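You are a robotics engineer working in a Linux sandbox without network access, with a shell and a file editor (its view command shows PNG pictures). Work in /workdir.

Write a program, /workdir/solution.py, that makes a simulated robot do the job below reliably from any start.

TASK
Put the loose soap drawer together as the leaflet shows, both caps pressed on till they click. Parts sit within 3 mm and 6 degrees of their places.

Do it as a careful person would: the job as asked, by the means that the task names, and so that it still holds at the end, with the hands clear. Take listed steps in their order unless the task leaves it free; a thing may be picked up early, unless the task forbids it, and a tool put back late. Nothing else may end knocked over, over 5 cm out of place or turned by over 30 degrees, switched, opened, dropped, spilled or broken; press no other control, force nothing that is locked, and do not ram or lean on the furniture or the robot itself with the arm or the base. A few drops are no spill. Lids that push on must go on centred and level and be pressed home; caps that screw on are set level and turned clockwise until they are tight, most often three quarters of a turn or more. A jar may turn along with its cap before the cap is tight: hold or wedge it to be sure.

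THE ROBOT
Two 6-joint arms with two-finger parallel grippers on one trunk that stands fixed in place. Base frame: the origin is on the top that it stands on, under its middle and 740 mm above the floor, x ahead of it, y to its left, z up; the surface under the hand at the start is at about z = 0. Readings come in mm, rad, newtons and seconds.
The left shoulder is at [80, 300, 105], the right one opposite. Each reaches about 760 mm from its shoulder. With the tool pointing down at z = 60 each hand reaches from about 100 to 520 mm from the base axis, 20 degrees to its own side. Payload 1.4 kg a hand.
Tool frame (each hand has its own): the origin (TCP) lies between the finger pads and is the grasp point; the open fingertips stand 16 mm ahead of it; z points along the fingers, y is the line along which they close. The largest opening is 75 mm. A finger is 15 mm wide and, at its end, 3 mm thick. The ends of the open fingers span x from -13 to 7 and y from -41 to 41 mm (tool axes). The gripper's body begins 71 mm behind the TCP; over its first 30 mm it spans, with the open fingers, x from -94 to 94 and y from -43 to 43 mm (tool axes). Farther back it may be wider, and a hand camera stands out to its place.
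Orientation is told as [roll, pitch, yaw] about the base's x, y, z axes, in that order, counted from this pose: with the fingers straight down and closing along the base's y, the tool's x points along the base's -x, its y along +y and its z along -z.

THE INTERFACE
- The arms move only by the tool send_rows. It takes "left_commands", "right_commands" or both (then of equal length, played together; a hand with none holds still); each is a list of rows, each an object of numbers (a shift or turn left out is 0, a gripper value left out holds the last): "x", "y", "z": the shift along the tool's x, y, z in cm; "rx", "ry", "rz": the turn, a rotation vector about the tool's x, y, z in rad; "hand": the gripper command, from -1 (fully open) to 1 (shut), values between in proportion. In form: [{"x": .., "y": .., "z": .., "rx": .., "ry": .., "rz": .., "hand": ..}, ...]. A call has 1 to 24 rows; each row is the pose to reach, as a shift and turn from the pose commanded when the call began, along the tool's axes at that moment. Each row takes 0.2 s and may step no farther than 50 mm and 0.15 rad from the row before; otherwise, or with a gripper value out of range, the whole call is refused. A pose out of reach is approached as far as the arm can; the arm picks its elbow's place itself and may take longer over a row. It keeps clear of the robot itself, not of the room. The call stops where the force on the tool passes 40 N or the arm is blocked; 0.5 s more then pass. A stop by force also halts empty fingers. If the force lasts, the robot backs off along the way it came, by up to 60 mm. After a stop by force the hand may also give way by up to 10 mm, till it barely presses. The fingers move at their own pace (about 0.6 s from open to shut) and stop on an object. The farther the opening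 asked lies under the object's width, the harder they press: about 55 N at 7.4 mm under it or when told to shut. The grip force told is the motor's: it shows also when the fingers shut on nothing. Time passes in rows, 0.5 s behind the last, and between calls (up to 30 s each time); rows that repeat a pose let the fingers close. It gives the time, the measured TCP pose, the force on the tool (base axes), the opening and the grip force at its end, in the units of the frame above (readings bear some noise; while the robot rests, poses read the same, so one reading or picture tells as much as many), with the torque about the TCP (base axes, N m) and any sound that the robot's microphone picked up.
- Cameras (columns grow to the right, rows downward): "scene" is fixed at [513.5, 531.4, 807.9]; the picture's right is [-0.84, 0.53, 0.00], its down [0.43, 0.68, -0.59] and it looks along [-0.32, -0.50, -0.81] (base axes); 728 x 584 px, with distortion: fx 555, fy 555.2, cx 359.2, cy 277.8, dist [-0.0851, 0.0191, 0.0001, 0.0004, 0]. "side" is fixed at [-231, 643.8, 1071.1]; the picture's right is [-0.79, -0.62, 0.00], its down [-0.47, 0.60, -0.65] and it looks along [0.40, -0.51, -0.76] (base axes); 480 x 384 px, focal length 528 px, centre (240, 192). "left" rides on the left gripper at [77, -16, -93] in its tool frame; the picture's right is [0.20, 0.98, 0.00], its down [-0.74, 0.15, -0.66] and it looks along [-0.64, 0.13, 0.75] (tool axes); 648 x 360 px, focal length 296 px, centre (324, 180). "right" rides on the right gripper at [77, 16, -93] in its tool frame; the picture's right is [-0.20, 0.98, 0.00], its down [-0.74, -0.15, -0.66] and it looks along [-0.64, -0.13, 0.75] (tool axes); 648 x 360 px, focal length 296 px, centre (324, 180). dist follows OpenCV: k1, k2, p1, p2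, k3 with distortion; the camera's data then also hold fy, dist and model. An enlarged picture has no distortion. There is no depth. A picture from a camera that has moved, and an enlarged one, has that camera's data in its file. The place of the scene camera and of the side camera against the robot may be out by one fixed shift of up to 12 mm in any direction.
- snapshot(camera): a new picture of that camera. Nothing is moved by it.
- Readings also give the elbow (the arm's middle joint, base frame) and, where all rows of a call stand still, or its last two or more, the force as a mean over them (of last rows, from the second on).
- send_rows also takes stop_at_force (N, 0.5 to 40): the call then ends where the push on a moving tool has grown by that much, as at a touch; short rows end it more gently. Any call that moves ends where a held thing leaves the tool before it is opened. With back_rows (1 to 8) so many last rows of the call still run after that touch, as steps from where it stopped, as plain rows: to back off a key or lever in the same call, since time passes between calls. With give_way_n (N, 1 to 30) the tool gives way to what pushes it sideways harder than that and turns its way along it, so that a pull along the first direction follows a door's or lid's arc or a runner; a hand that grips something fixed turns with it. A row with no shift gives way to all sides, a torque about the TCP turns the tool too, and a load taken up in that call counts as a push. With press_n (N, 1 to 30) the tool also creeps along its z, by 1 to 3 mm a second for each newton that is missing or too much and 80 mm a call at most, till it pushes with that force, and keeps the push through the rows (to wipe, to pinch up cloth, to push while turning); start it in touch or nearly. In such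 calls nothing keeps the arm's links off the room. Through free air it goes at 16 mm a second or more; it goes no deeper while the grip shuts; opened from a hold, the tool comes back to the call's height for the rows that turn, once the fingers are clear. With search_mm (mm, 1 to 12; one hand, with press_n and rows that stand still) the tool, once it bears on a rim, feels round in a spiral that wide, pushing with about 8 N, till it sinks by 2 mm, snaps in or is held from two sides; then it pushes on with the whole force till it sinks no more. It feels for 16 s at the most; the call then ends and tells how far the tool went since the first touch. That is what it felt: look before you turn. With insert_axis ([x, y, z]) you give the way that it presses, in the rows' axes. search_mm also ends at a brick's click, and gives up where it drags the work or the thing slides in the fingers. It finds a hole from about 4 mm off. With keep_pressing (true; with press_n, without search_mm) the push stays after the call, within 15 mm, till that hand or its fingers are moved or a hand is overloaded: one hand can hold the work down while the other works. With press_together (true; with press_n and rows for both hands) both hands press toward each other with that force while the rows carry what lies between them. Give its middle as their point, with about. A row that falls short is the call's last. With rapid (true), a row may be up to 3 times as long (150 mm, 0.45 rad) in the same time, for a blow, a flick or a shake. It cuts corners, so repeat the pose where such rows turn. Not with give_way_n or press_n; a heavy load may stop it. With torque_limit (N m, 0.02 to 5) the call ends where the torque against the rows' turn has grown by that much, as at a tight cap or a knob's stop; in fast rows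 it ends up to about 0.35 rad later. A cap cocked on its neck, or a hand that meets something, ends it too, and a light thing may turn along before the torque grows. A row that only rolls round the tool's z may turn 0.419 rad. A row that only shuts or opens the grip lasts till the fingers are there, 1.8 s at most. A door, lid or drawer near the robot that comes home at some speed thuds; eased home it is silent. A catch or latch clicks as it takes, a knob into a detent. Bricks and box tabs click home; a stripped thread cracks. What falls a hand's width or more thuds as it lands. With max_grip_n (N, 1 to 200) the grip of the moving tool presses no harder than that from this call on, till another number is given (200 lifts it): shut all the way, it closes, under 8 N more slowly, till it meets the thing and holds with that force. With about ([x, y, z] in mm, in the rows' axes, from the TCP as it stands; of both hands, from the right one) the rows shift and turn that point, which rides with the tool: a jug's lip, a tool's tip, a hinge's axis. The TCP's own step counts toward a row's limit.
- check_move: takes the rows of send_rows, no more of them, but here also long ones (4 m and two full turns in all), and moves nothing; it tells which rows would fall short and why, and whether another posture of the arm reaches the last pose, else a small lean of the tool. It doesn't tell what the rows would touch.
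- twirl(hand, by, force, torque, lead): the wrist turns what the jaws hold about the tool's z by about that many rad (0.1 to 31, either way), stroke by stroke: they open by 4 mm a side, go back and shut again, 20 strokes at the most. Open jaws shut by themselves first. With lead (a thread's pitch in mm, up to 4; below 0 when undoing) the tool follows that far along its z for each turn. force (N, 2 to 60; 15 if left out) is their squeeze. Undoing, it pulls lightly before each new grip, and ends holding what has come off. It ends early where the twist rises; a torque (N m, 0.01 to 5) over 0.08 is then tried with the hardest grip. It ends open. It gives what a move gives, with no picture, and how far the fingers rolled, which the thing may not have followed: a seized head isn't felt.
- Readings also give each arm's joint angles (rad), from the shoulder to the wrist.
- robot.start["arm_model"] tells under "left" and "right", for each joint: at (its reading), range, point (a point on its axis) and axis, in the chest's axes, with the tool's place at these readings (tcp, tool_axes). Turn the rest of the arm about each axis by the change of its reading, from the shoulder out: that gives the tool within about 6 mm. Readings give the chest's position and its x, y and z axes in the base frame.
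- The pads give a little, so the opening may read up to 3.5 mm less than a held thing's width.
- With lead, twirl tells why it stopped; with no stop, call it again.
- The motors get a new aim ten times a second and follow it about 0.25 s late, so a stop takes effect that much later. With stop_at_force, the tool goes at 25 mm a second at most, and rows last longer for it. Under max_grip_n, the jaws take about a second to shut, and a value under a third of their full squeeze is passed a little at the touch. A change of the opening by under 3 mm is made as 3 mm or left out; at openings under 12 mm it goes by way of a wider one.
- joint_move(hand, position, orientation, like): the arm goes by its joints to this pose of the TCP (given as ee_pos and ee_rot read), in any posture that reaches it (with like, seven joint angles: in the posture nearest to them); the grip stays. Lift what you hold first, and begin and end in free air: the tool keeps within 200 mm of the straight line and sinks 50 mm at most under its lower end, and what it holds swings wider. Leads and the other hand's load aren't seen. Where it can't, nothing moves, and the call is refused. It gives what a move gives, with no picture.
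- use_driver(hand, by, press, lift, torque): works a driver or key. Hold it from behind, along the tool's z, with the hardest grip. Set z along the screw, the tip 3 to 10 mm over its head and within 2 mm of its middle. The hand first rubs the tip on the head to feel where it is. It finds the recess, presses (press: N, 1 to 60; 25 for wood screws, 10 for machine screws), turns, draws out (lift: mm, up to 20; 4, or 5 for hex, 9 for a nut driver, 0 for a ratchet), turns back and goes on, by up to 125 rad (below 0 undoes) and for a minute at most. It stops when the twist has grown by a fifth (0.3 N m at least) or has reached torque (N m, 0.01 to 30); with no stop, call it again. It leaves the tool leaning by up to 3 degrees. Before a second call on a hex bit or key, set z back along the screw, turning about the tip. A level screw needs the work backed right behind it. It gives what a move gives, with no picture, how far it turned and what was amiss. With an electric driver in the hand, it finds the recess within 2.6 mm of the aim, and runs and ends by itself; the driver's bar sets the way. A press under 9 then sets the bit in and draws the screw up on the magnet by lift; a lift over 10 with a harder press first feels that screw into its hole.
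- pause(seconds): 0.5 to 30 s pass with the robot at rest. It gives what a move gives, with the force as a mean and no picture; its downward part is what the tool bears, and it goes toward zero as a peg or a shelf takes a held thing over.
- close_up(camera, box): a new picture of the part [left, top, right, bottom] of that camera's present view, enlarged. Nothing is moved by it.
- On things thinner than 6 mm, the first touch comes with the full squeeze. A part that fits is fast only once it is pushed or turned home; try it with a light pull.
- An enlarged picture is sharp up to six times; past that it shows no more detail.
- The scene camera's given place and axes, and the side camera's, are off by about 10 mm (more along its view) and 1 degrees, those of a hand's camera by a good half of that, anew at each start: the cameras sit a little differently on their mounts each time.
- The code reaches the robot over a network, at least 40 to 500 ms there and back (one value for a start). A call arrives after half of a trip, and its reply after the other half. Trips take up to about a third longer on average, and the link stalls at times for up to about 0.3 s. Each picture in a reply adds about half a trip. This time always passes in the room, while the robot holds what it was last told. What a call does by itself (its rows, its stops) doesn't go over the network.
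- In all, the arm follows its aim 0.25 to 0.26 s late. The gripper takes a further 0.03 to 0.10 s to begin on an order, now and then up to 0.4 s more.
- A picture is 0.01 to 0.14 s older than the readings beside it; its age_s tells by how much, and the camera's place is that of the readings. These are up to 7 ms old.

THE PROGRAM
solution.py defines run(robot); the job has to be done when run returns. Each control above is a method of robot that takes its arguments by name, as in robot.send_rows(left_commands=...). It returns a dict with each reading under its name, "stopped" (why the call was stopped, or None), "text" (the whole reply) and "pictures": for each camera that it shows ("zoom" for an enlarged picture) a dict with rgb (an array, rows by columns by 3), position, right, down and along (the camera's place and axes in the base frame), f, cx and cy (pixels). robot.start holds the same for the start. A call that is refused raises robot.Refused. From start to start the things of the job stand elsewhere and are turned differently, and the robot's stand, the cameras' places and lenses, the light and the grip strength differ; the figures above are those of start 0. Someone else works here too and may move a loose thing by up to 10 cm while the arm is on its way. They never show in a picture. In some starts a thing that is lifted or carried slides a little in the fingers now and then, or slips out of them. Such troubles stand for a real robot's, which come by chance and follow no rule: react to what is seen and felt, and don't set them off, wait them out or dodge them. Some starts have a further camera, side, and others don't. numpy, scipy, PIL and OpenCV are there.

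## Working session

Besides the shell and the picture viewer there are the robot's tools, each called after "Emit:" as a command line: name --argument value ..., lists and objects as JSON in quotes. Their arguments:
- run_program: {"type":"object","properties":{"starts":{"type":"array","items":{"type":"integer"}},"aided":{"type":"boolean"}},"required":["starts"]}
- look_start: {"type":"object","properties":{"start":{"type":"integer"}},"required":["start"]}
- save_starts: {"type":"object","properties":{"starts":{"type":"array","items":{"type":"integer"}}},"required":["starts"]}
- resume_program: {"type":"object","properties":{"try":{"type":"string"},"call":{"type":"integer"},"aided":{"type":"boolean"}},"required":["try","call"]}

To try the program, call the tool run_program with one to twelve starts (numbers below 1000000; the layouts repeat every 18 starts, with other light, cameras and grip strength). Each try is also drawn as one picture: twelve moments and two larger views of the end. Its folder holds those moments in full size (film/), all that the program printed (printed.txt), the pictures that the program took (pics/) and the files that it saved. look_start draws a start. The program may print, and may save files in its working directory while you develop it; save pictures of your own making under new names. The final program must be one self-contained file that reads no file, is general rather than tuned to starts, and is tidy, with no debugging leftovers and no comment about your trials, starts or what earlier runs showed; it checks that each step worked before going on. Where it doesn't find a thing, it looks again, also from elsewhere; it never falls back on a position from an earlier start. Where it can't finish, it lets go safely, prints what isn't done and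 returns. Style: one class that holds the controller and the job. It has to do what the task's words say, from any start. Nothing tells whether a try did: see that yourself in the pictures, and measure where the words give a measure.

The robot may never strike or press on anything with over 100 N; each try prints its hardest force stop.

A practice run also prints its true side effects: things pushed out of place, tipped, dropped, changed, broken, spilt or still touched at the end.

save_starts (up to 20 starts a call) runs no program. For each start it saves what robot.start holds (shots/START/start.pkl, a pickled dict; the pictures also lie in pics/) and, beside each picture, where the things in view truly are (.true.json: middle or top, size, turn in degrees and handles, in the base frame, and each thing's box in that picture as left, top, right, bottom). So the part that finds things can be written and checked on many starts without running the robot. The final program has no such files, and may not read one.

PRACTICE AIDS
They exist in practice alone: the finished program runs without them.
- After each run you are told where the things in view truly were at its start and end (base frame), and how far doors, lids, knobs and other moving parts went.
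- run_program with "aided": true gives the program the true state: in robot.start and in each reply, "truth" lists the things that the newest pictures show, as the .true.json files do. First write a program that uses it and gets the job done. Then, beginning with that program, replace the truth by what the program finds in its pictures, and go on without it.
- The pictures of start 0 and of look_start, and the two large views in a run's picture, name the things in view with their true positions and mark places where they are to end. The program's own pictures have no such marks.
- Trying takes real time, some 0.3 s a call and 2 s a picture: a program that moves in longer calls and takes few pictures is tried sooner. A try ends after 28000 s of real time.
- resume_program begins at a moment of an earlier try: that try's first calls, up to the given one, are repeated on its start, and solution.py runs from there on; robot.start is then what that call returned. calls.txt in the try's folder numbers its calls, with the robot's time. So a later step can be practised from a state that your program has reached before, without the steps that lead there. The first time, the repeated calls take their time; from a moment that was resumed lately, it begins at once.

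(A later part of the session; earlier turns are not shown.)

```bash
cd /workdir && wc -l src/*.py && cat src/e_search.py
```

```text
   198 src/a_geom.py
    67 src/b_shapes.py
   261 src/c_vision.py
   201 src/d_arm.py
   277 src/e_search.py
   327 src/f_plan.py
   402 src/g_core.py
   142 src/h_find.py
   411 src/i_job.py
  2286 total
# ---------------------------------------------------------------- finding things by their colour

COARSE = 2
BOARD_TOP = 12.0
WORKPLACE = np.array([[20.0, -540.0, 0.0], [660.0, 540.0, 90.0]])
HOLLOW = np.array([92.0, 72.0, 60.0])       # the drawer's inside, from its origin
MISTAKEN = {"red": "pink", "pink": "red", "blue": "purple", "green": "teal"}


def skin(form, count=150):
    """Patches of a shape's bulk: places and outward normals as long as the patches' areas."""
    pitch = np.sqrt(sum(2 * (s.high - s.low) @ np.roll(s.high - s.low, 1) for s in form.bulk) / count)
    rows = []
    for solid in form.bulk:
        size, middle = solid.high - solid.low, (solid.high + solid.low) / 2
        for axis, side in np.ndindex(3, 2):
            across, out = [other for other in range(3) if other != axis], (2 * side - 1) * np.eye(3)[axis]
            cells = np.maximum((size[across] / pitch).round(), 2).astype(int)
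            points = np.tile(middle + out * size / 2, (cells.prod(), 1))
            points[:, across] = solid.low[across] + (np.indices(cells).reshape(2, -1).T + 0.5) / cells * size[across]
            for _ in range(12):
                points -= out * np.maximum(gaps([solid], points), 0)[:, None]
            points = points[gaps([solid], points) < 0.5]
            normals = np.tile(out, (len(points), 1))
            if solid.kind == "rod" and axis < 2:
                normals = unit((points - middle) * [1, 1, 0]) * np.pi / 4
            rows.append(np.c_[points, normals * (size[across] / cells).prod()])
    return np.vstack(rows)


def coarse_rays(seen):
    """A view in coarse pixels: their colours and their rays."""
    width, height = seen.size // COARSE
    rgb = cv2.resize(seen.rgb[:height * COARSE, :width * COARSE], (width, height), interpolation=cv2.INTER_AREA)
    return rgb, pixel_rays(seen, (np.indices((height, width))[::-1].reshape(2, -1).T + 0.5) * COARSE - 0.5)


def backdrop(seen, scene):
    """For each coarse pixel, the depth and the index of the first body of the scene."""
    shape_ = tuple(seen.size[::-1] // COARSE)
    rays = coarse_rays(seen)[1].reshape(shape_ + (3,))[::2, ::2]
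    layers = cast(scene, seen.camera.pose[:3, 3], rays.reshape(-1, 3))
    return [layer.reshape(rays.shape[:2]).repeat(2, 0).repeat(2, 1)[:shape_[0], :shape_[1]] for layer in layers]


def grown(mask, size):
    return cv2.dilate(mask.astype(np.uint8), np.ones((size, size))) > 0


def white_balance(views, scene):
    """Gains for a camera's colours that make the drawer and its board neutral."""
    found = [np.ones((1, 3))]
    for seen in views:
        bodies = scene + blockers(seen)
        neutral = np.array([thing.name in ("drawer", "board") for thing in bodies] + [False])[backdrop(seen, bodies)[1]]
        rgb = coarse_rays(seen)[0][~grown(~neutral, 5)]
        found.append(rgb[(rgb.max(1) < 245) & (rgb.min(1) > 50)])
    rgb = np.vstack(found)
    return (1 / np.median(rgb / rgb.mean(1, keepdims=True), axis=0)).astype(np.float32)


def whiteness(rgb, board):
    """From 0 to 1: how much pixels look like white plastic, which is brighter than the board, or in shade warmer."""
    bright, warmth = rgb.mean(-1), (rgb[..., 0] - rgb[..., 2]) / (rgb.max(-1) + 12)
    shown = board.sum() > 400
    level = np.percentile(bright[board], 75) if shown else 0.8 * np.median(bright)
    warmth = warmth - (np.median(warmth[board]) if shown else 0)
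    lit = np.clip(3.0 * (bright / level - 1.08), 0, 1) * np.clip(2.0 - 6 * np.ptp(rgb, axis=-1) / (bright + 10), 0, 1)
    shaded = np.clip(np.min([25 * warmth - 0.7, 5 - 20 * warmth, 4 * bright / level - 1.6], axis=0), 0, 1)
    return np.maximum(lit, cv2.morphologyEx(shaded - likeness(rgb, "pink"), cv2.MORPH_OPEN, np.ones((3, 3))))


def evidence(seen, colour, known):
    """A coarse map of a view: how far it sees, and how much each spot speaks for a new thing of a colour."""
    rgb, rays = coarse_rays(seen)
    scene = known + blockers(seen)
    depth, which = backdrop(seen, scene)
    behind = np.array([thing.form.colour for thing in scene] + ["white"])[which]
    value = whiteness(rgb, behind == "grey") if colour == "white" else likeness(rgb, colour)
    printed = np.array([thing.name == "leaflet" for thing in scene] + [False])[which]
    mixed = grown((behind == colour) | (behind == MISTAKEN.get(colour, "")) | printed, 5) & bool(known)
    value = np.where(mixed, np.minimum(value - 0.4, -0.02), value - 0.4)
    depth = cv2.erode(np.minimum(depth, 1e5).astype(np.float32), np.ones((3, 3)))
    return Record(seen=seen, rays=rays, value=value.astype(np.float32), depth=depth + 10,
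                  bare=(which < 0) | (behind == "wood"))


def read_off(chart, points):
    """The map's values at points, and how large it shows them."""
    eye = chart.seen.camera.pose.astype(np.float32)
    x, y, depth = np.moveaxis((points - eye[:3, 3]) @ eye[:3, :3], -1, 0)
    scale = np.float32(chart.seen.f / COARSE) / np.maximum(depth, 30)
    (left, top), (height, width) = ((chart.seen.centre + 0.5) / COARSE).tolist(), chart.value.shape
    column, row = (x * scale + left).astype(np.int32), (y * scale + top).astype(np.int32)
    shown = (column > 0) & (column < width) & (row > 0) & (row < height) & (depth > 30)
    at = (row * width + column) * shown
    size = (shown & (depth < chart.depth.ravel()[at])) * (300 / np.maximum(depth, 30)) ** 2
    return chart.value.ravel()[at] * size, size


def cover(charts, patches, frames):
    """For each pose: the area of the patches that the views show, weighted by the evidence, and unweighted."""
    points, back = apply(frames, patches[:, :3]).astype(np.float32), inverse(frames)
    gain, area = np.zeros(frames.shape[:-2]), np.zeros(frames.shape[:-2])
    for chart in charts:
        sight = unit(apply(back, chart.seen.camera.pose[None, :3, 3])[..., 0, :] - patches[:, :3].mean(0))
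        facing = np.maximum(sight @ patches[:, 3:].T, 0)
        value, size = read_off(chart, points)
        gain, area = gain + (facing * value).sum(-1), area + (facing * size).sum(-1)
    return gain, area


def evolve(seeds, judge, middle, scatter, laps=14):
    """For each seed, the best pose found by varying it, with turns about a point of its own."""
    frames = (seeds @ pose(middle))[:, None].repeat(3, 1)
    scores, rows = judge(frames @ pose(-middle)), np.arange(len(seeds))[:, None]
    for lap in range(laps):
        steps = CHANCE.normal(size=(len(seeds), 36, 6)) * np.asarray(scatter)[..., None, :] * 0.84 ** lap
        young = nudged(frames.repeat(12, 1), steps * (CHANCE.random(steps.shape) < 0.6))
        frames, scores = np.concatenate([frames, young], 1), np.c_[scores, judge(young @ pose(-middle))]
        best = np.argsort(-scores, axis=1)[:, :3]
        frames, scores = frames[rows, best], scores[rows, best]
    order = np.argsort(-scores[:, 0])
    return frames[order, 0] @ pose(-middle), scores[order, 0]


def upright(places, yaws):
    return pose(places, turn(np.multiply.outer(yaws, EZ)))


def stand(judge, form, origin, low, high, swing):
    """The best pose of an upright thing, between bounds that are counted from an origin."""
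    def bounded(frames):
        places = (inverse(origin) @ frames)[..., :2, 3]
        return np.where(((places > low[:2]) & (places < high[:2])).all(-1), judge(frames), -np.inf)

    seeds = origin @ upright(CHANCE.uniform(low, high, (1500, 3)), CHANCE.uniform(-swing, swing, 1500))
    return evolve(seeds[np.argsort(-judge(seeds))[:6]], bounded, form.middle, [20, 20, 0, 0, 0, 0.06])[0][0]


def locate_board(views):
    """The drawer's pose, by the grey board on the wooden top."""
    charts, form = [evidence(seen, "grey", []) for seen in views], SHAPES["board"]
    top = skin(form, 200)
    top = top[top[:, 5] > 0]
    ring = np.array([(x, y, -BOARD_TOP) for x in np.linspace(-170, 150, 6) for y in (-360, 360)]
                    + [(-175, y, -BOARD_TOP) for y in np.linspace(-330, 330, 12)])
    ring = np.c_[ring, np.tile(top[0, 3:], (len(ring), 1))]
    return stand(lambda at: cover(charts, top, at)[0] - cover(charts, ring, at)[0], form,
                 pose(), [200, -280, BOARD_TOP], [520, 280, BOARD_TOP], 0.6)


def locate_leaflet(views, known, drawer):
    """The leaflet stands behind the board."""
    charts, form = [evidence(seen, "white", known) for seen in views], SHAPES["leaflet"]
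    for chart in charts:
        chart.value = np.minimum(likeness(coarse_rays(chart.seen)[0], "white") - np.float32(0.55), chart.bare)
    patches, found = skin(form, 300), []
    frame = stand(lambda at: cover(charts, patches, at)[0], form,
                  drawer, [205, -250, -BOARD_TOP], [380, 250, -BOARD_TOP], 0.15)
    for reach in (10, 20, 35):
        leaflet = body("leaflet", form, frame, spread([reach, reach, 0.5], [0.2, 0.2, 1 + reach / 5]))
        search(frozen(views), leaflet, [leaflet], known + [leaflet])
        leaflet.doubt = spread([4, 4, 0.2], [0.1, 0.1, 1])
        found.append((merit(fit(frozen(views), [leaflet], known + [leaflet]), leaflet), leaflet.pose))
    return body("leaflet", form, max(found, key=lambda each: each[0])[1])


def distinct(frames, form, most, apart, angle):
    """Indices of the first poses whose bulk differs from that of all before them."""
    size = (form.high - form.low) ** 2
    middles, masses = apply(frames, form.middle[None])[:, 0], frames[:, :3, :3] * size @ np.swapaxes(frames[:, :3, :3], 1, 2)
    marks = np.c_[middles / apart, masses.reshape(-1, 9) / (np.ptp(size) * angle), frames[:, 2, 2] ** 2 / 0.7]
    kept, free = [], np.ones(len(frames), bool)
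    while free.any() and len(kept) < most:
        kept.append(int(free.argmax()))
        free &= np.linalg.norm(marks - marks[kept[-1]], axis=1) > 1
    return kept


def locate(views, form, known):
    """Distinct poses of a loose part that cover most of its colour in the views, the best first."""
    charts = [evidence(seen, form.colour, known) for seen in views]
    spots = [np.zeros((0, 3))]
    for chart in charts:
        rays, eye = chart.rays[chart.value.ravel() > 0.1], chart.seen.camera.pose[:3, 3]
        rays = CHANCE.permutation(rays[rays[:, 2] < -0.05])[:500, None]
        heights = CHANCE.uniform(*WORKPLACE[:, 2], (len(rays), 12, 1))
        spots.append((eye + rays * (heights - eye[2]) / rays[..., 2:]).reshape(-1, 3))
    spots = np.vstack(spots)
    spots = spots[((spots >= WORKPLACE[0]) & (spots <= WORKPLACE[1])).all(1)].astype(np.float32)
    votes = sum(np.sign(value) * np.minimum(np.abs(value), 0.5) for value, _ in (read_off(chart, spots) for chart in charts))
    spots, votes = spots[votes > 0.05], votes[votes > 0.05].astype(float) ** 2
    if len(spots) < 3:
        return np.zeros((0, 4, 4))
    count = 2000
    faces = turn(np.pi / 2 * np.array([0 * EX, 0 * EX, 0 * EX, EX, -EX, EY, -EY, 2 * EX]))
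    lean = turn(CHANCE.normal(size=(count, 3)) * (CHANCE.random((count, 1)) < 0.15) * 0.6)
    frames = upright(spots[CHANCE.choice(len(spots), count, p=votes / votes.sum())], CHANCE.uniform(-np.pi, np.pi, count))
    frames = frames @ pose(rotation=lean @ CHANCE.choice(faces, count)) @ pose(-form.middle)
    patches = skin(form)
    area = np.linalg.norm(patches[:, 3:], axis=1).sum()

    def foot(at):
        return apply(at, patches[:, :3])[..., 2].min(-1)

    def judge(at):
        low = foot(at)
        return cover(charts, patches, at)[0] - 0.004 * area * (np.maximum(low - 20, 0) + np.maximum(-low, 0))

    frames = shifted(frames, EZ * (np.clip(foot(frames), 0, 60) - foot(frames))[:, None])
    frames = frames[np.argsort(-judge(frames))]
    seeds = frames[distinct(frames, form, 10, form.radius + 10, 0.9)]
    scatter = np.r_[[2 + form.radius / 8] * 3, [0.22] * 3]
    frames = evolve(seeds, judge, form.middle, scatter * [1, 1, 1, 0, 0, 1], 8)[0]
    frames, scores = evolve(frames[:7], judge, form.middle, 0.7 * scatter)
    frames = frames[(scores > 0.25 * scores[0]) & (scores > 0.04 * cover(charts, patches, frames)[1]) & (scores > 0.005 * area)]
    return frames[distinct(frames, form, 5, 5, 0.2)]


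def contradicted(views, thing, known):
    """Whether the views show much of the place of a thing without its colour."""
    patches = skin(thing.form)
    gain, area = cover([evidence(seen, thing.form.colour, known) for seen in views], patches, thing.pose[None])
    return area[0] > 0.15 * np.linalg.norm(patches[:, 3:], axis=1).sum() and gain[0] < -0.22 * area[0]


def frozen(views, slack=None):
    """The views with copies of their cameras, which a fit leaves alone or moves within a slack."""
    return [Record(**{**vars(seen), "camera": Record(pose=seen.camera.pose, doubt=slack, arm=None)}) for seen in views]


def merit(lines, thing):
    """How much the samples of a thing's outline speak for its pose."""
    return sum((agreement(line) - 0.45).sum() for line in lines if line.thing is thing)


def levelled(form, frame):
    """The nearest pose with a face level, and by how much it is turned."""
    axis = frame[:3, :3] @ np.round(frame[2, :3] / np.abs(frame[2, :3]).max() * 0.5001)
    lean = unit(np.cross(axis, EZ)) * np.arccos(min(unit(axis)[2], 1))
    return nudged(frame @ pose(form.middle), np.r_[0, 0, 0, lean]) @ pose(-form.middle), np.linalg.norm(lean)


def refitted(item, views, known, frame, doubt, slack=None, benefit=SHADE):
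    """The part, fitted to the views from a pose on."""
    thing = body(item.name, item.form, frame, unspun(doubt, item, frame))
    thing.benefit = benefit
    thing.merit, thing.doubt = merit(fit(frozen(views, slack), [thing], known + [thing]), thing), None
    return thing


def identify(item, views, known, frames):
    """The part at the best of the poses, or of their lookalikes, with its edges fitted to the views.

    Its .lead tells by how much it beats the other lookalikes."""
    form, drawer = item.form, next(thing for thing in known if thing.name == "drawer")

    def fitted(frame, doubt, slack=None):
        place = np.abs(apply(inverse(drawer.pose) @ frame, form.middle[None])[0])
        on_board = (place < SHAPES["board"].high)[:2].all() and (place > HOLLOW).any()
        thing = refitted(item, views, known, frame, doubt, slack, LIGHT if on_board else SHADE)
        thing.merit += 3 * max(thing.pose[2, 2], 0) ** 8 + 3 * np.exp(-(levelled(form, thing.pose)[1] / 0.1) ** 2)
        return thing

    def ranked(things):
        return sorted(things, key=lambda thing: -thing.merit)

    found = ranked(fitted(frame, spread(3, 6)) for frame in frames)
    found = ranked(found + [fitted(levelled(form, thing.pose)[0], spread(3, [1, 1, 5])) for thing in found[:2]])
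    frames = np.array([thing.pose for thing in found if thing.merit >= found[0].merit - 0.4 * found[0].count])
    families = [ranked(fitted(frame @ flip, spread(1.5, 3), spread(0.8, 0.1)) for flip in item.lookalikes)
                for frame in frames[distinct(frames, form, 3, 5, 0.2)]]
    first, *rest = max(families, key=lambda family: family[0].merit)
    best = fitted(first.pose, spread(1, 2))
    best.lead = first.merit - rest[0].merit if rest else np.inf
    return best
```

```bash
cd /workdir && cat src/f_plan.py
```

```text
# ---------------------------------------------------------------- the parts and how to hold them

PAD = 10.0          # the point of the pads, along the tool's z, that is set on a part's grip point
HOVER = 45.0        # from how far back a hand looks at what it is about to take
LIFT = 18.0         # straight up, clear of a rack
BRUSH = 2.0         # how far the fingertips may be led into the surface that a part lies on
SURFACES = ("table", "board")
PICK_GAP, DROP_GAP = 14.0, 8.0      # how much wider than the part the fingers open to take and to leave it
PAD_SPOTS = np.array([(x, 0, z) for z in np.arange(15.5, 4, -1) for x in np.arange(5.5, 0.87 * z - 19, -3)])


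def spins(count, axis=EZ, about=(0, 0, 0)):
    return pose(about) @ pose(rotation=turn(np.arange(count)[:, None] * axis * 2 * np.pi / count)) @ inverse(pose(about))


def grips(across, width, *points, pad=PAD):
    """Tool poses that close along a direction on grip points, from all round. Each point has its cost."""
    across = np.array(across, float)
    ahead = -EZ if abs(across[2]) < 0.5 else EX
    rows = []
    for side in (across, -across):
        start = pose(rotation=np.c_[np.cross(side, ahead), side, ahead])
        rows += [(pose(point[:3]) @ spin @ start @ pose(-pad * EZ), width, point[3])
                 for point in points for spin in spins(36, across)]
    return rows


def part(name, seat, rims, symmetry, lookalikes, handles, rests, sites, crown, play=0.2, cap=False, host="drawer",
         rack=None):
    """Seat: its place in its host. Rims: the heights above that at which it may be caught on its way in.
    Symmetry: turns that change nothing. Lookalikes: turns that change only details.
    Rests: turns in which it lies still. Sites: where it goes in first. Crown: where it is pressed.
    Play: how far it may lie to the side in its seat. Rack: its place between clips on the board."""
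    form = SHAPES[name]
    tools, widths, costs = (np.array(column) for column in zip(*handles))
    _, first = np.unique(np.array([min(twins.round(3).reshape(len(symmetry), -1).tolist())
                                   for twins in symmetry @ tools[:, None]]) + 0.0, axis=0, return_index=True)
    free = clearance(gripper_balls("left", tools[first], widths[first] + 2), [body(name, form, pose())]) > 0.6
    kept = first[free]
    outer = form.edges[~form.mark & (form.edges[:, 6:9] != 0).any(1), :3]
    outer = outer[np.unique((outer / 9).round(), axis=0, return_index=True)[1]]
    return Record(name=name, form=form, seat=pose(seat), rims=rims, entry=rims[0], symmetry=symmetry, lookalikes=lookalikes,
                  rests=turn(np.pi / 2 * np.array(rests)), sites=np.array(sites, float), crown=np.array(crown, float),
                  cap=cap, host=host, round=len(symmetry) > 12, play=spread([play, play, 0.15], [0.1, 0.1, play]),
                  rack=rack, setbacks=0, last=None, views=None, clicked=False, presses=0,
                  grips=tools[kept], widths=widths[kept], costs=costs[kept], balls=np.c_[outer, np.zeros(len(outer))])


def kit_parts():
    """The loose parts in the leaflet's order."""
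    def flips(name):
        middle = (SHAPES[name].bulk[0].low + SHAPES[name].bulk[0].high) / 2
        return (spins(2, EZ, middle)[:, None] @ spins(2, EX, middle)).reshape(-1, 4, 4)

    def ends(name):
        return spins(2, EX, SHAPES[name].middle)

    def wall(half):
        return (grips(EX, 4, (0, 0, 43, 0), (0, 0, 48, 0.7), (0, 0, 10, 1), (0, half - 10, 28, 1), (0, 10 - half, 28, 1),
                      (0, half - 12, 45, 1.2), (0, 12 - half, 45, 1.2))
                + grips(EZ, 55, *[(x, y, 27.5, 1.5) for x in (-3.5, 3.5) for y in (0, half - 12, 12 - half)]))

    def tube(width, length, *heights):
        return (grips(EY, width, *[(0, 0, z, cost) for z, cost in heights])
                + grips(EY, width, *[(0, 0, z, cost + 1.2) for z, cost in heights], pad=13.5)
                + [row for row in grips(EZ, length, (0, 0, length / 2, 1.5), pad=12) if row[0][0, 2] > 0.99])

    long = (grips(EY, 4, (8, 0, 43, 0), (-3, 0, 43, 0), (20, 0, 43, 0.3), (32, 0, 43, 0.8), (-45, 0, 43, 1.2), (8, 0, 10, 1))
            + grips(EZ, 55, *[(x, y, 27.5, abs(x) / 30) for x in (-45, 0, 25) for y in (-3, 0, 3)]))
    cup = (grips(EX, 6, (-19, 0, 44, 0), (-19, 0, 48, 0.8))
           + grips(EY, 52.4, *[(x, 0, z, 1 + abs(x) / 40) for x in (-35, 0, 35) for z in (10, 30)])
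           + grips(EZ, 38.6, *[(x, y, 20.7, 2.5) for x in (-40, 5) for y in (-28, 28)]))
    sieve = [row for spin in spins(24)[:12]
             for row in grips(spin[:3, 1], 12, (0, 0, 43, 0), (0, 0, 47.5, 0.7), (0, 0, 22, 1))]
    sieve += grips(EY, 52.6, (0, 0, 2, 2)) + grips(EX, 57.4, (0, 0, 2, 2))
    panel = (grips(EX, 16.8, *[(-5.6, y, z, abs(y) / 30 + (z - 59) / 6) for y in (-25, 0, 25) for z in (59, 62)])
             + grips(EX, 14, (-7, 0, 12, 1), (-7, 55, 35, 3), (-7, -55, 35, 3))
             + grips(EZ, 70, *[(-7, y, 35, 2) for y in (-25, 0, 25)]))
    half, full, up, slots = spins(2), spins(24), 0 * EZ, [56, 48.3]
    return [part("long divider", (0, -12, 4), slots, spins(1), flips("long divider"), long,
                 [EX, -EX], [(88, 0, 0), (-88, 0, 0)], (0, 0, 55), rack=(-10, 145, 0)),
            part("liquid gate", (50, 31, 4), slots, half, ends("liquid gate"), wall(40.5),
                 [EY], [(0, 37, 0), (0, -37, 0)], (0, 0, 55), rack=(-30, 250, 0)),
            part("short divider", (-22, -43, 4), slots, half, spins(4, EX, SHAPES["short divider"].middle), wall(28.6),
                 [EY], [(0, 26, 0), (0, -26, 0)], (0, 0, 55), rack=(50, 250, 0)),
            part("softener cup", (37.7, -43.8, 4), slots, spins(1), flips("softener cup"), cup,
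                 [up], [(50, 0, 0), (-50, 0, 0)], (-19, 0, 54), 0.8),
            part("siphon cap", (25, 0, 12), [24], full, ends("siphon cap"),
                 tube(19, 42, (32, 0), (36, 0.6), (21, 0.3), (10, 0.2), (4, 1)),
                 [up, EX], [(0, 0, 0)], (0, 0, 42), cap=True, host="softener cup"),
            part("prewash sieve", (-57.2, -43.8, 4), slots, half, spins(4)[:2], sieve,
                 [up], [(25, 0, 0), (-25, 0, 0)], (0, 0, 52), 0.8),
            part("release catch", (75, 32, 38), [9], full, ends("release catch"),
                 tube(18, 20, (12, 0), (15, 0.4), (17.5, 1.2), (8, 0), (5, 0.4), (2.5, 1.2)),
                 [up, EX], [(0, 0, 0)], (0, 0, 20), cap=True),
            part("level float", (-30, 32, 4), [46], (full[:, None] @ ends("level float")).reshape(-1, 4, 4), spins(1),
                 tube(24, 22.2, (13, 0), (16.5, 0.4), (19.5, 1.2)), [up, EX], [(0, 0, 0)], (0, 9, 22.2), 0.8),
            part("front panel", (-95.2, 0, 1.8), [58.2, 52.7], spins(1), flips("front panel"), panel,
                 [up, -EY], [(3, 82, 5), (3, -82, 5)], (-7, 0, 70), rack=(97, -220, 0))]


def strain(arm, tools):
    """Cost of holding the tool in each of several poses, given along the first axis."""
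    room = leeway(joints_for(arm, tools)).min(0)
    return np.where(room > 0.04, 0.08 / np.maximum(room, 0.04), np.inf)


def slant(tools):
    lean = np.arccos(np.clip(-tools[..., 2, 2], -1, 1))
    return np.where(lean < 1.05, (lean / 0.55) ** 2, np.inf)


def crowding(room, least=0.8):
    return np.where(room > least, 0.12 * np.maximum(5 - room, 0) ** 2, np.inf)


def room_at(arm, tools, widths, obstacles, most=5.0):
    return room_for(arm, joints_for(arm, tools), widths, obstacles + arm.neighbour, most)


def eased(arm, tools):
    """The poses, leaned outward where the arm is too short for them."""
    outward = unit(np.cross(tools[..., :3, 3] - arm.base[:3, 3], EZ))
    for _ in range(3):
        short = leeway(joints_for(arm, tools))[..., None] < 0.08
        tools = nudged(tools, np.concatenate([0 * outward, 0.1 * outward * short], -1))
    return tools


def sunken(thing):
    """The thing with its floor a little lower, as the fingertips may brush what a part lies on."""
    if thing.name not in (*SURFACES, "drawer"):
        return thing
    *others, floor = sorted(thing.form.solids, key=lambda solid: (solid.high - solid.low)[:2].prod())
    floor = Record(**{**vars(floor), "high": floor.high - BRUSH * EZ, "low": floor.low - 20 * EZ})
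    return body(thing.name, Record(**{**vars(thing.form), "solids": others + [floor]}), thing.pose)


def pick_costs(arm, item, frame, obstacles, wanted=None):
    """Cost of taking a part that lies at a pose, for each of its grips (or the wanted ones) and symmetries."""
    tools, obstacles = frame @ item.symmetry @ item.grips[:, None], [sunken(thing) for thing in obstacles]
    cost = item.costs[:, None] + slant(tools) + (0 if wanted is None else np.where(wanted, 0, np.inf)[:, None])
    able = np.nonzero(np.isfinite(cost))
    cost[able] += strain(arm, np.array([tools[able], tools[able] @ pose(-HOVER / 3 * EZ), shifted(tools[able], LIFT * EZ)]))
    for back, gap in ((0, PICK_GAP), (0, 3), (HOVER / 3, PICK_GAP), (HOVER, PICK_GAP)):
        able = np.nonzero(np.isfinite(cost))
        at, widths = tools[able] @ pose(-back * EZ), np.minimum(item.widths[able[0]] + gap, WIDEST)
        cost[able] += crowding(room_at(arm, eased(arm, at) if back == HOVER else at, widths, obstacles)) * gap / PICK_GAP
    return cost


def tight_grip(arm, item, frame, shifts, obstacles):
    """Varies a part's usual grips to find one for a tight place, after the part is moved by one of the shifts.

    The fingers open little and may come askew. The grip will do if its margin is above zero."""
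    own, obstacles = [body(item.name, item.form, pose())], [sunken(thing) for thing in obstacles]
    usual = (item.symmetry @ item.grips[:, None]).reshape(-1, 4, 4)
    widths = item.widths.repeat(len(item.symmetry))

    def aims(index, steps):
        return usual[index] @ nudged(pose(PAD * EZ), steps) @ pose(-PAD * EZ)

    def judge(index, shift, steps):
        aim, opening = aims(index, steps), np.minimum(widths[index] + DROP_GAP, WIDEST)
        tools, centred = shifted(frame @ aim, shift), aims(index, steps * [1, 0, 1, 1, 1, 1])
        inset = np.outer(widths[index] / 2 - 1.5, EY)[:, None]
        pads = gaps(item.form.solids, apply(centred, PAD_SPOTS + [inset, -inset]))
        margins = np.array([((pads < 0).sum(-1) / 4 - 1.2 - 3 * np.maximum(pads.min(-1), 0)).min(0),
                            clearance(gripper_balls(arm.hand, aim, opening), own) - 1.5,
                            50 * leeway(joints_for(arm, np.array([tools, shifted(tools, 30 * EZ)]))).min(0) - 2,
                            -10 * tools[:, 2, 2] - 5,
                            room_at(arm, tools, opening, obstacles) + 0.3,
                            room_at(arm, shifted(frame @ centred, shift), widths[index], obstacles) + 0.3,
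                            room_at(arm, tools @ pose(-HOVER / 3 * EZ), opening, obstacles)])
        off = np.linalg.norm(aim[:, :3, 3] - item.form.middle, axis=1) + 2 * np.linalg.norm(shift, axis=1)
        return margins.min(0), (np.minimum(margins.min(0), 2.2) + 0.1 * np.minimum(margins, 4).sum(0)
                                - 3 * np.hypot(steps[:, 3], steps[:, 5]) - 0.01 * off)

    index = CHANCE.choice(np.flatnonzero(np.isfinite(slant(frame @ usual))), 3000)
    shift, steps = CHANCE.choice(shifts, len(index)), np.zeros((len(index), 6))
    for lap in range(12):
        scatter = np.array([2 + item.form.radius / 4, 1.5, 3, 0.12, 0.15, 0.06]) * 0.86 ** lap
        steps = steps + CHANCE.normal(size=steps.shape) * scatter * (CHANCE.random(steps.shape) < 0.35)
        margin, merit = judge(index, shift, steps)
        order = np.argsort(-merit)
        top = order[np.sort(np.unique(np.c_[index, shift][order], axis=0, return_index=True)[1])[:50 - 4 * lap]]
        margin, merit, index, shift, steps = (column[top].repeat(600 // len(top), 0)
                                              for column in (margin, merit, index, shift, steps))
    return Record(arm=arm, margin=margin[0], merit=merit[0], shift=shift[0], grip=usual[index[0]],
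                  width=widths[index[0]], aim=aims(index[0], steps[0]))


def free_shifts(item, frame, obstacles):
    """Level shifts along which a part meets nothing."""
    shifts = spins(16)[:, None, :3, 0] * np.arange(0, 44, 2)[:, None]
    balls = item.form.edges[:, :4] * [1, 1, 1, 0]
    room = np.minimum.accumulate(clearance(placed(shifted(frame, shifts + 1.5 * EZ), balls), obstacles, 0), axis=1)
    return shifts[:, ::3][room[:, ::3] > room[0, 0] - 0.7]


def put_costs(arm, item, holds, widths, seat, obstacles, least=0.8):
    """Cost of seating a part with each hold and symmetry, and how far above its seat it has to be let go."""
    tools = seat @ item.symmetry @ holds[:, None]
    cost = slant(tools) + strain(arm, np.array([tools, shifted(tools, (max(item.entry, 40) + 10) * EZ)]))
    extra, early = np.full(cost.shape, np.inf), np.zeros(cost.shape)
    for height in (0, 3, 6, 10):
        able = np.nonzero(np.isfinite(cost) & (extra > 0.3 * height) & (height < item.entry - 2))
        room = room_at(arm, shifted(tools[able], height * EZ), widths[able[0]] + DROP_GAP, obstacles)
        price = 0.3 * height + crowding(room, least)
        early[able] = np.where(price < extra[able], height, early[able])
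        extra[able] = np.minimum(price, extra[able])
    return cost + extra, early


def press_poses(arm, spot, shift, obstacles):
    """Poses in which the shut fingertips stand on a spot and can go on by a shift, and their costs."""
    count = 1500
    lean = turn(np.c_[CHANCE.normal(size=(count, 2)) * 0.35, np.zeros(count)])
    tools = upright(np.tile(spot, (count, 1)), CHANCE.uniform(-np.pi, np.pi, count))
    tools = tools @ pose(rotation=lean @ DOWN) @ pose([-0.8, 0, -FINGERTIP])
    cost = 3 * slant(tools) + strain(arm, np.array([shifted(tools, shift - 8 * EZ), shifted(tools, 25 * EZ)]))
    for share in (0, 1):
        able = np.isfinite(cost)
        cost[able] += crowding(room_at(arm, shifted(tools[able], share * shift + 3 * EZ), 0, obstacles))
    return tools, cost


def resting_places(item, rests, drawer, obstacles, count):
    """Poses all over the board and the top in which a part, turned to one of the rests, lies clear of everything.

    Each comes with a price for how near it is to other things."""
    form, tries = item.form, 5000
    middles = CHANCE.uniform([160, -350, 0], [440, 350, 0], (tries, 3))
    frames = upright(middles, CHANCE.uniform(-np.pi, np.pi, tries))
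    frames = frames @ pose(rotation=CHANCE.choice(rests, tries)) @ pose(-form.middle)
    corners = apply(frames, np.array(list(np.ndindex(2, 2, 2))) * (form.high - form.low) + form.low)
    board = SHAPES["board"]
    on = (np.abs(apply(inverse(drawer), corners) - board.middle) < board.high - board.middle - 4)[..., :2].all((1, 2))
    frames = shifted(frames, EZ * (on * BOARD_TOP - corners[..., 2].min(1))[:, None])
    balls = placed(frames, np.vstack([item.balls, skin(form)[:, :4] * [1, 1, 1, 0]]))
    room = np.minimum(clearance(balls, [thing for thing in obstacles if thing.name not in SURFACES], 25),
                      np.where(on, 25, clearance(balls, [body("board", board, drawer)], 25)))
    free = np.flatnonzero(room > 9)
    _, cell, crowd = np.unique(middles[free] // 70, axis=0, return_inverse=True, return_counts=True)
    chosen = free[np.argsort(CHANCE.random(len(free)) * crowd[cell.ravel()] / room[free] ** 2)[:count]]
    return list(zip(0.08 * (25 - room[chosen]), frames[chosen]))


def partner_costs(item, giver, hold, width, taker, costs):
    """The given costs of the taker's grips, with what it adds to take the part from the giver's hold."""
    tools = inverse(hold) @ item.symmetry @ item.grips[:, None]
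    cost = costs[:, None] + np.where(tools[..., 2, 2] < 0.45, 0.8 * (tools[..., 2, 2] + 0.4) ** 2, np.inf)
    able = np.nonzero(np.isfinite(cost))
    widths = np.minimum(item.widths[able[0]] + PICK_GAP, WIDEST)
    room = np.full(len(widths), 6.0)
    for back, gap in ((0, 0), (0, DROP_GAP), (HOVER / 3, 0)):
        rest = np.flatnonzero(room > 2)
        balls = gripper_balls(taker.hand, tools[able][rest] @ pose(-back * EZ), widths[rest])
        room[rest] = np.minimum(room[rest], clearance(balls, gripper_bodies(giver.hand, pose(), width + gap), 6))
    cost[able] += crowding(room - 1, 1)
    return cost


def meeting(giver, taker, between, obstacles):
    """The giver's tool pose for a handover, with the taker's tool at the given pose from it."""
    joints = CHANCE.uniform(LIMITS[0] * [0.6, 0.5, 1, 1, 1, 1], LIMITS[1] * [0.6, 0.7, 0.9, 1, 1, 1], (6000, 6))
    tools = pose(CHANCE.uniform([210, -90, 120], [350, 90, 220], (len(joints), 3)), tool_at(giver, joints)[:, :3, :3])
    both = ((giver, tools), (taker, tools @ between))
    cost = tools[:, 2, 3] / 100 + sum(2 * strain(arm, np.array([at, at @ pose(-HOVER * EZ)])) + at[:, 2, 2] for arm, at in both)
    for index in np.argsort(cost)[:min(np.isfinite(cost).sum(), 40)]:
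        here = [joints_for(arm, at[index]) for arm, at in both]
        if (min(room_at(arm, at[index] @ pose([0 * EZ, -HOVER * EZ]), 50, obstacles, 30).min() for arm, at in both) > 25
                and clearance(arm_balls(taker, here[1], 50), arm_bodies(giver, here[0], 50)[3:], 20) > 15):
            return tools[index]
    return None


# ---------------------------------------------------------------- ways through the air

def route(arm, goal, width, load, obstacles):
    """Joint angles along a free way from where the arm is to the goal, or None."""
    def room(joints):
        return room_for(arm, joints, width, obstacles, 30, load)

    ends = np.array([arm.joints, goal])
    end_room, end_tools = room(ends), tool_at(arm, ends)
    above = np.concatenate([ends[:, None] + np.outer([0, 0.12, 0.25, 0.45], [0, -1.0, 0.3, 0.3, 0, 0]),
                            joints_for(arm, shifted(end_tools[:, None], np.outer([20, 50, 90, 140], EZ)))], 1)
    firsts, lasts = (vias[~np.isnan(vias).any(1)] for vias in above)
    plans = np.array([(a, (a + b) / 2, b) for a in firsts for b in lasts])
    detours = CHANCE.choice(plans, 120) + CHANCE.normal(size=(120, 3, 6)) * CHANCE.choice([0, 0.15, 0.35], (120, 3, 1))
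    best, best_cost = None, np.inf
    for index, vias in enumerate([*plans, *detours]):
        corners = np.vstack([ends[0], np.clip(vias, LIMITS[0] + 0.03, LIMITS[1] - 0.03), ends[1]])
        lengths = np.linalg.norm(np.diff(corners, axis=0) * [1, 1, 0.8, 0.5, 0.5, 0.25], axis=1)
        if lengths.sum() >= best_cost or (index >= len(plans) and best is not None):
            continue
        way = np.vstack([np.linspace(a, b, int(length / 0.03) + 2)[1:]
                         for a, b, length in zip(corners, corners[1:], lengths)])
        apart = np.linalg.norm(tool_at(arm, way)[:, None, :3, 3] - end_tools[:, :3, 3], axis=2)
        found = room(way)
        if (found > np.minimum((np.minimum(end_room, 8) - 3 + 0.12 * apart).min(1), 14)).all():
            cost = lengths.sum() + 0.04 * np.maximum(np.minimum((end_room + 0.3 * apart).min(1), 30) - found, 0).max()
            if cost < best_cost:
                best, best_cost = way, cost
    return best


def paced(arm, way):
    """A way of joint angles cut into rows, with a gentle start and end."""
    steps = steps_to(tool_at(arm.nominal, way[:-1]), tool_at(arm.nominal, way[1:]))
    rows = np.maximum(np.linalg.norm(steps[:, :3], axis=1) / 38, np.linalg.norm(steps[:, 3:], axis=1) / 0.115)
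    rows = np.r_[0, rows.cumsum()]
    speeds = np.r_[0.4, 0.8, np.ones(int(rows[-1])), 0.7, 0.3].cumsum()
    return np.array([np.interp(speeds * rows[-1] / speeds[-1], rows, angles) for angles in way.T]).T


def vantages(arm, target, near, far, steep=(0.6, 1.45)):
    """Joint angles at which the arm's camera has a point before it, and the camera's places."""
    count = 3000
    rise, bearing = CHANCE.uniform(*steep, count), CHANCE.uniform(-np.pi, np.pi, count)
    axes = (turn(np.multiply.outer(bearing, EZ)) @ turn(np.multiply.outer(np.pi / 2 + rise, EY))
            @ turn(np.multiply.outer(CHANCE.uniform(-np.pi, np.pi, count), EZ)))
    eyes = target - axes[:, :, 2] * CHANCE.uniform(near, far, (count, 1))
    joints = joints_for(arm, pose(eyes, axes @ turn(-0.24 * EX)) @ inverse(arm.mount))
    able = (leeway(joints) > 0.1) & (np.abs(joints[:, 0]) < 1.5)
    return joints[able], eyes[able]
```

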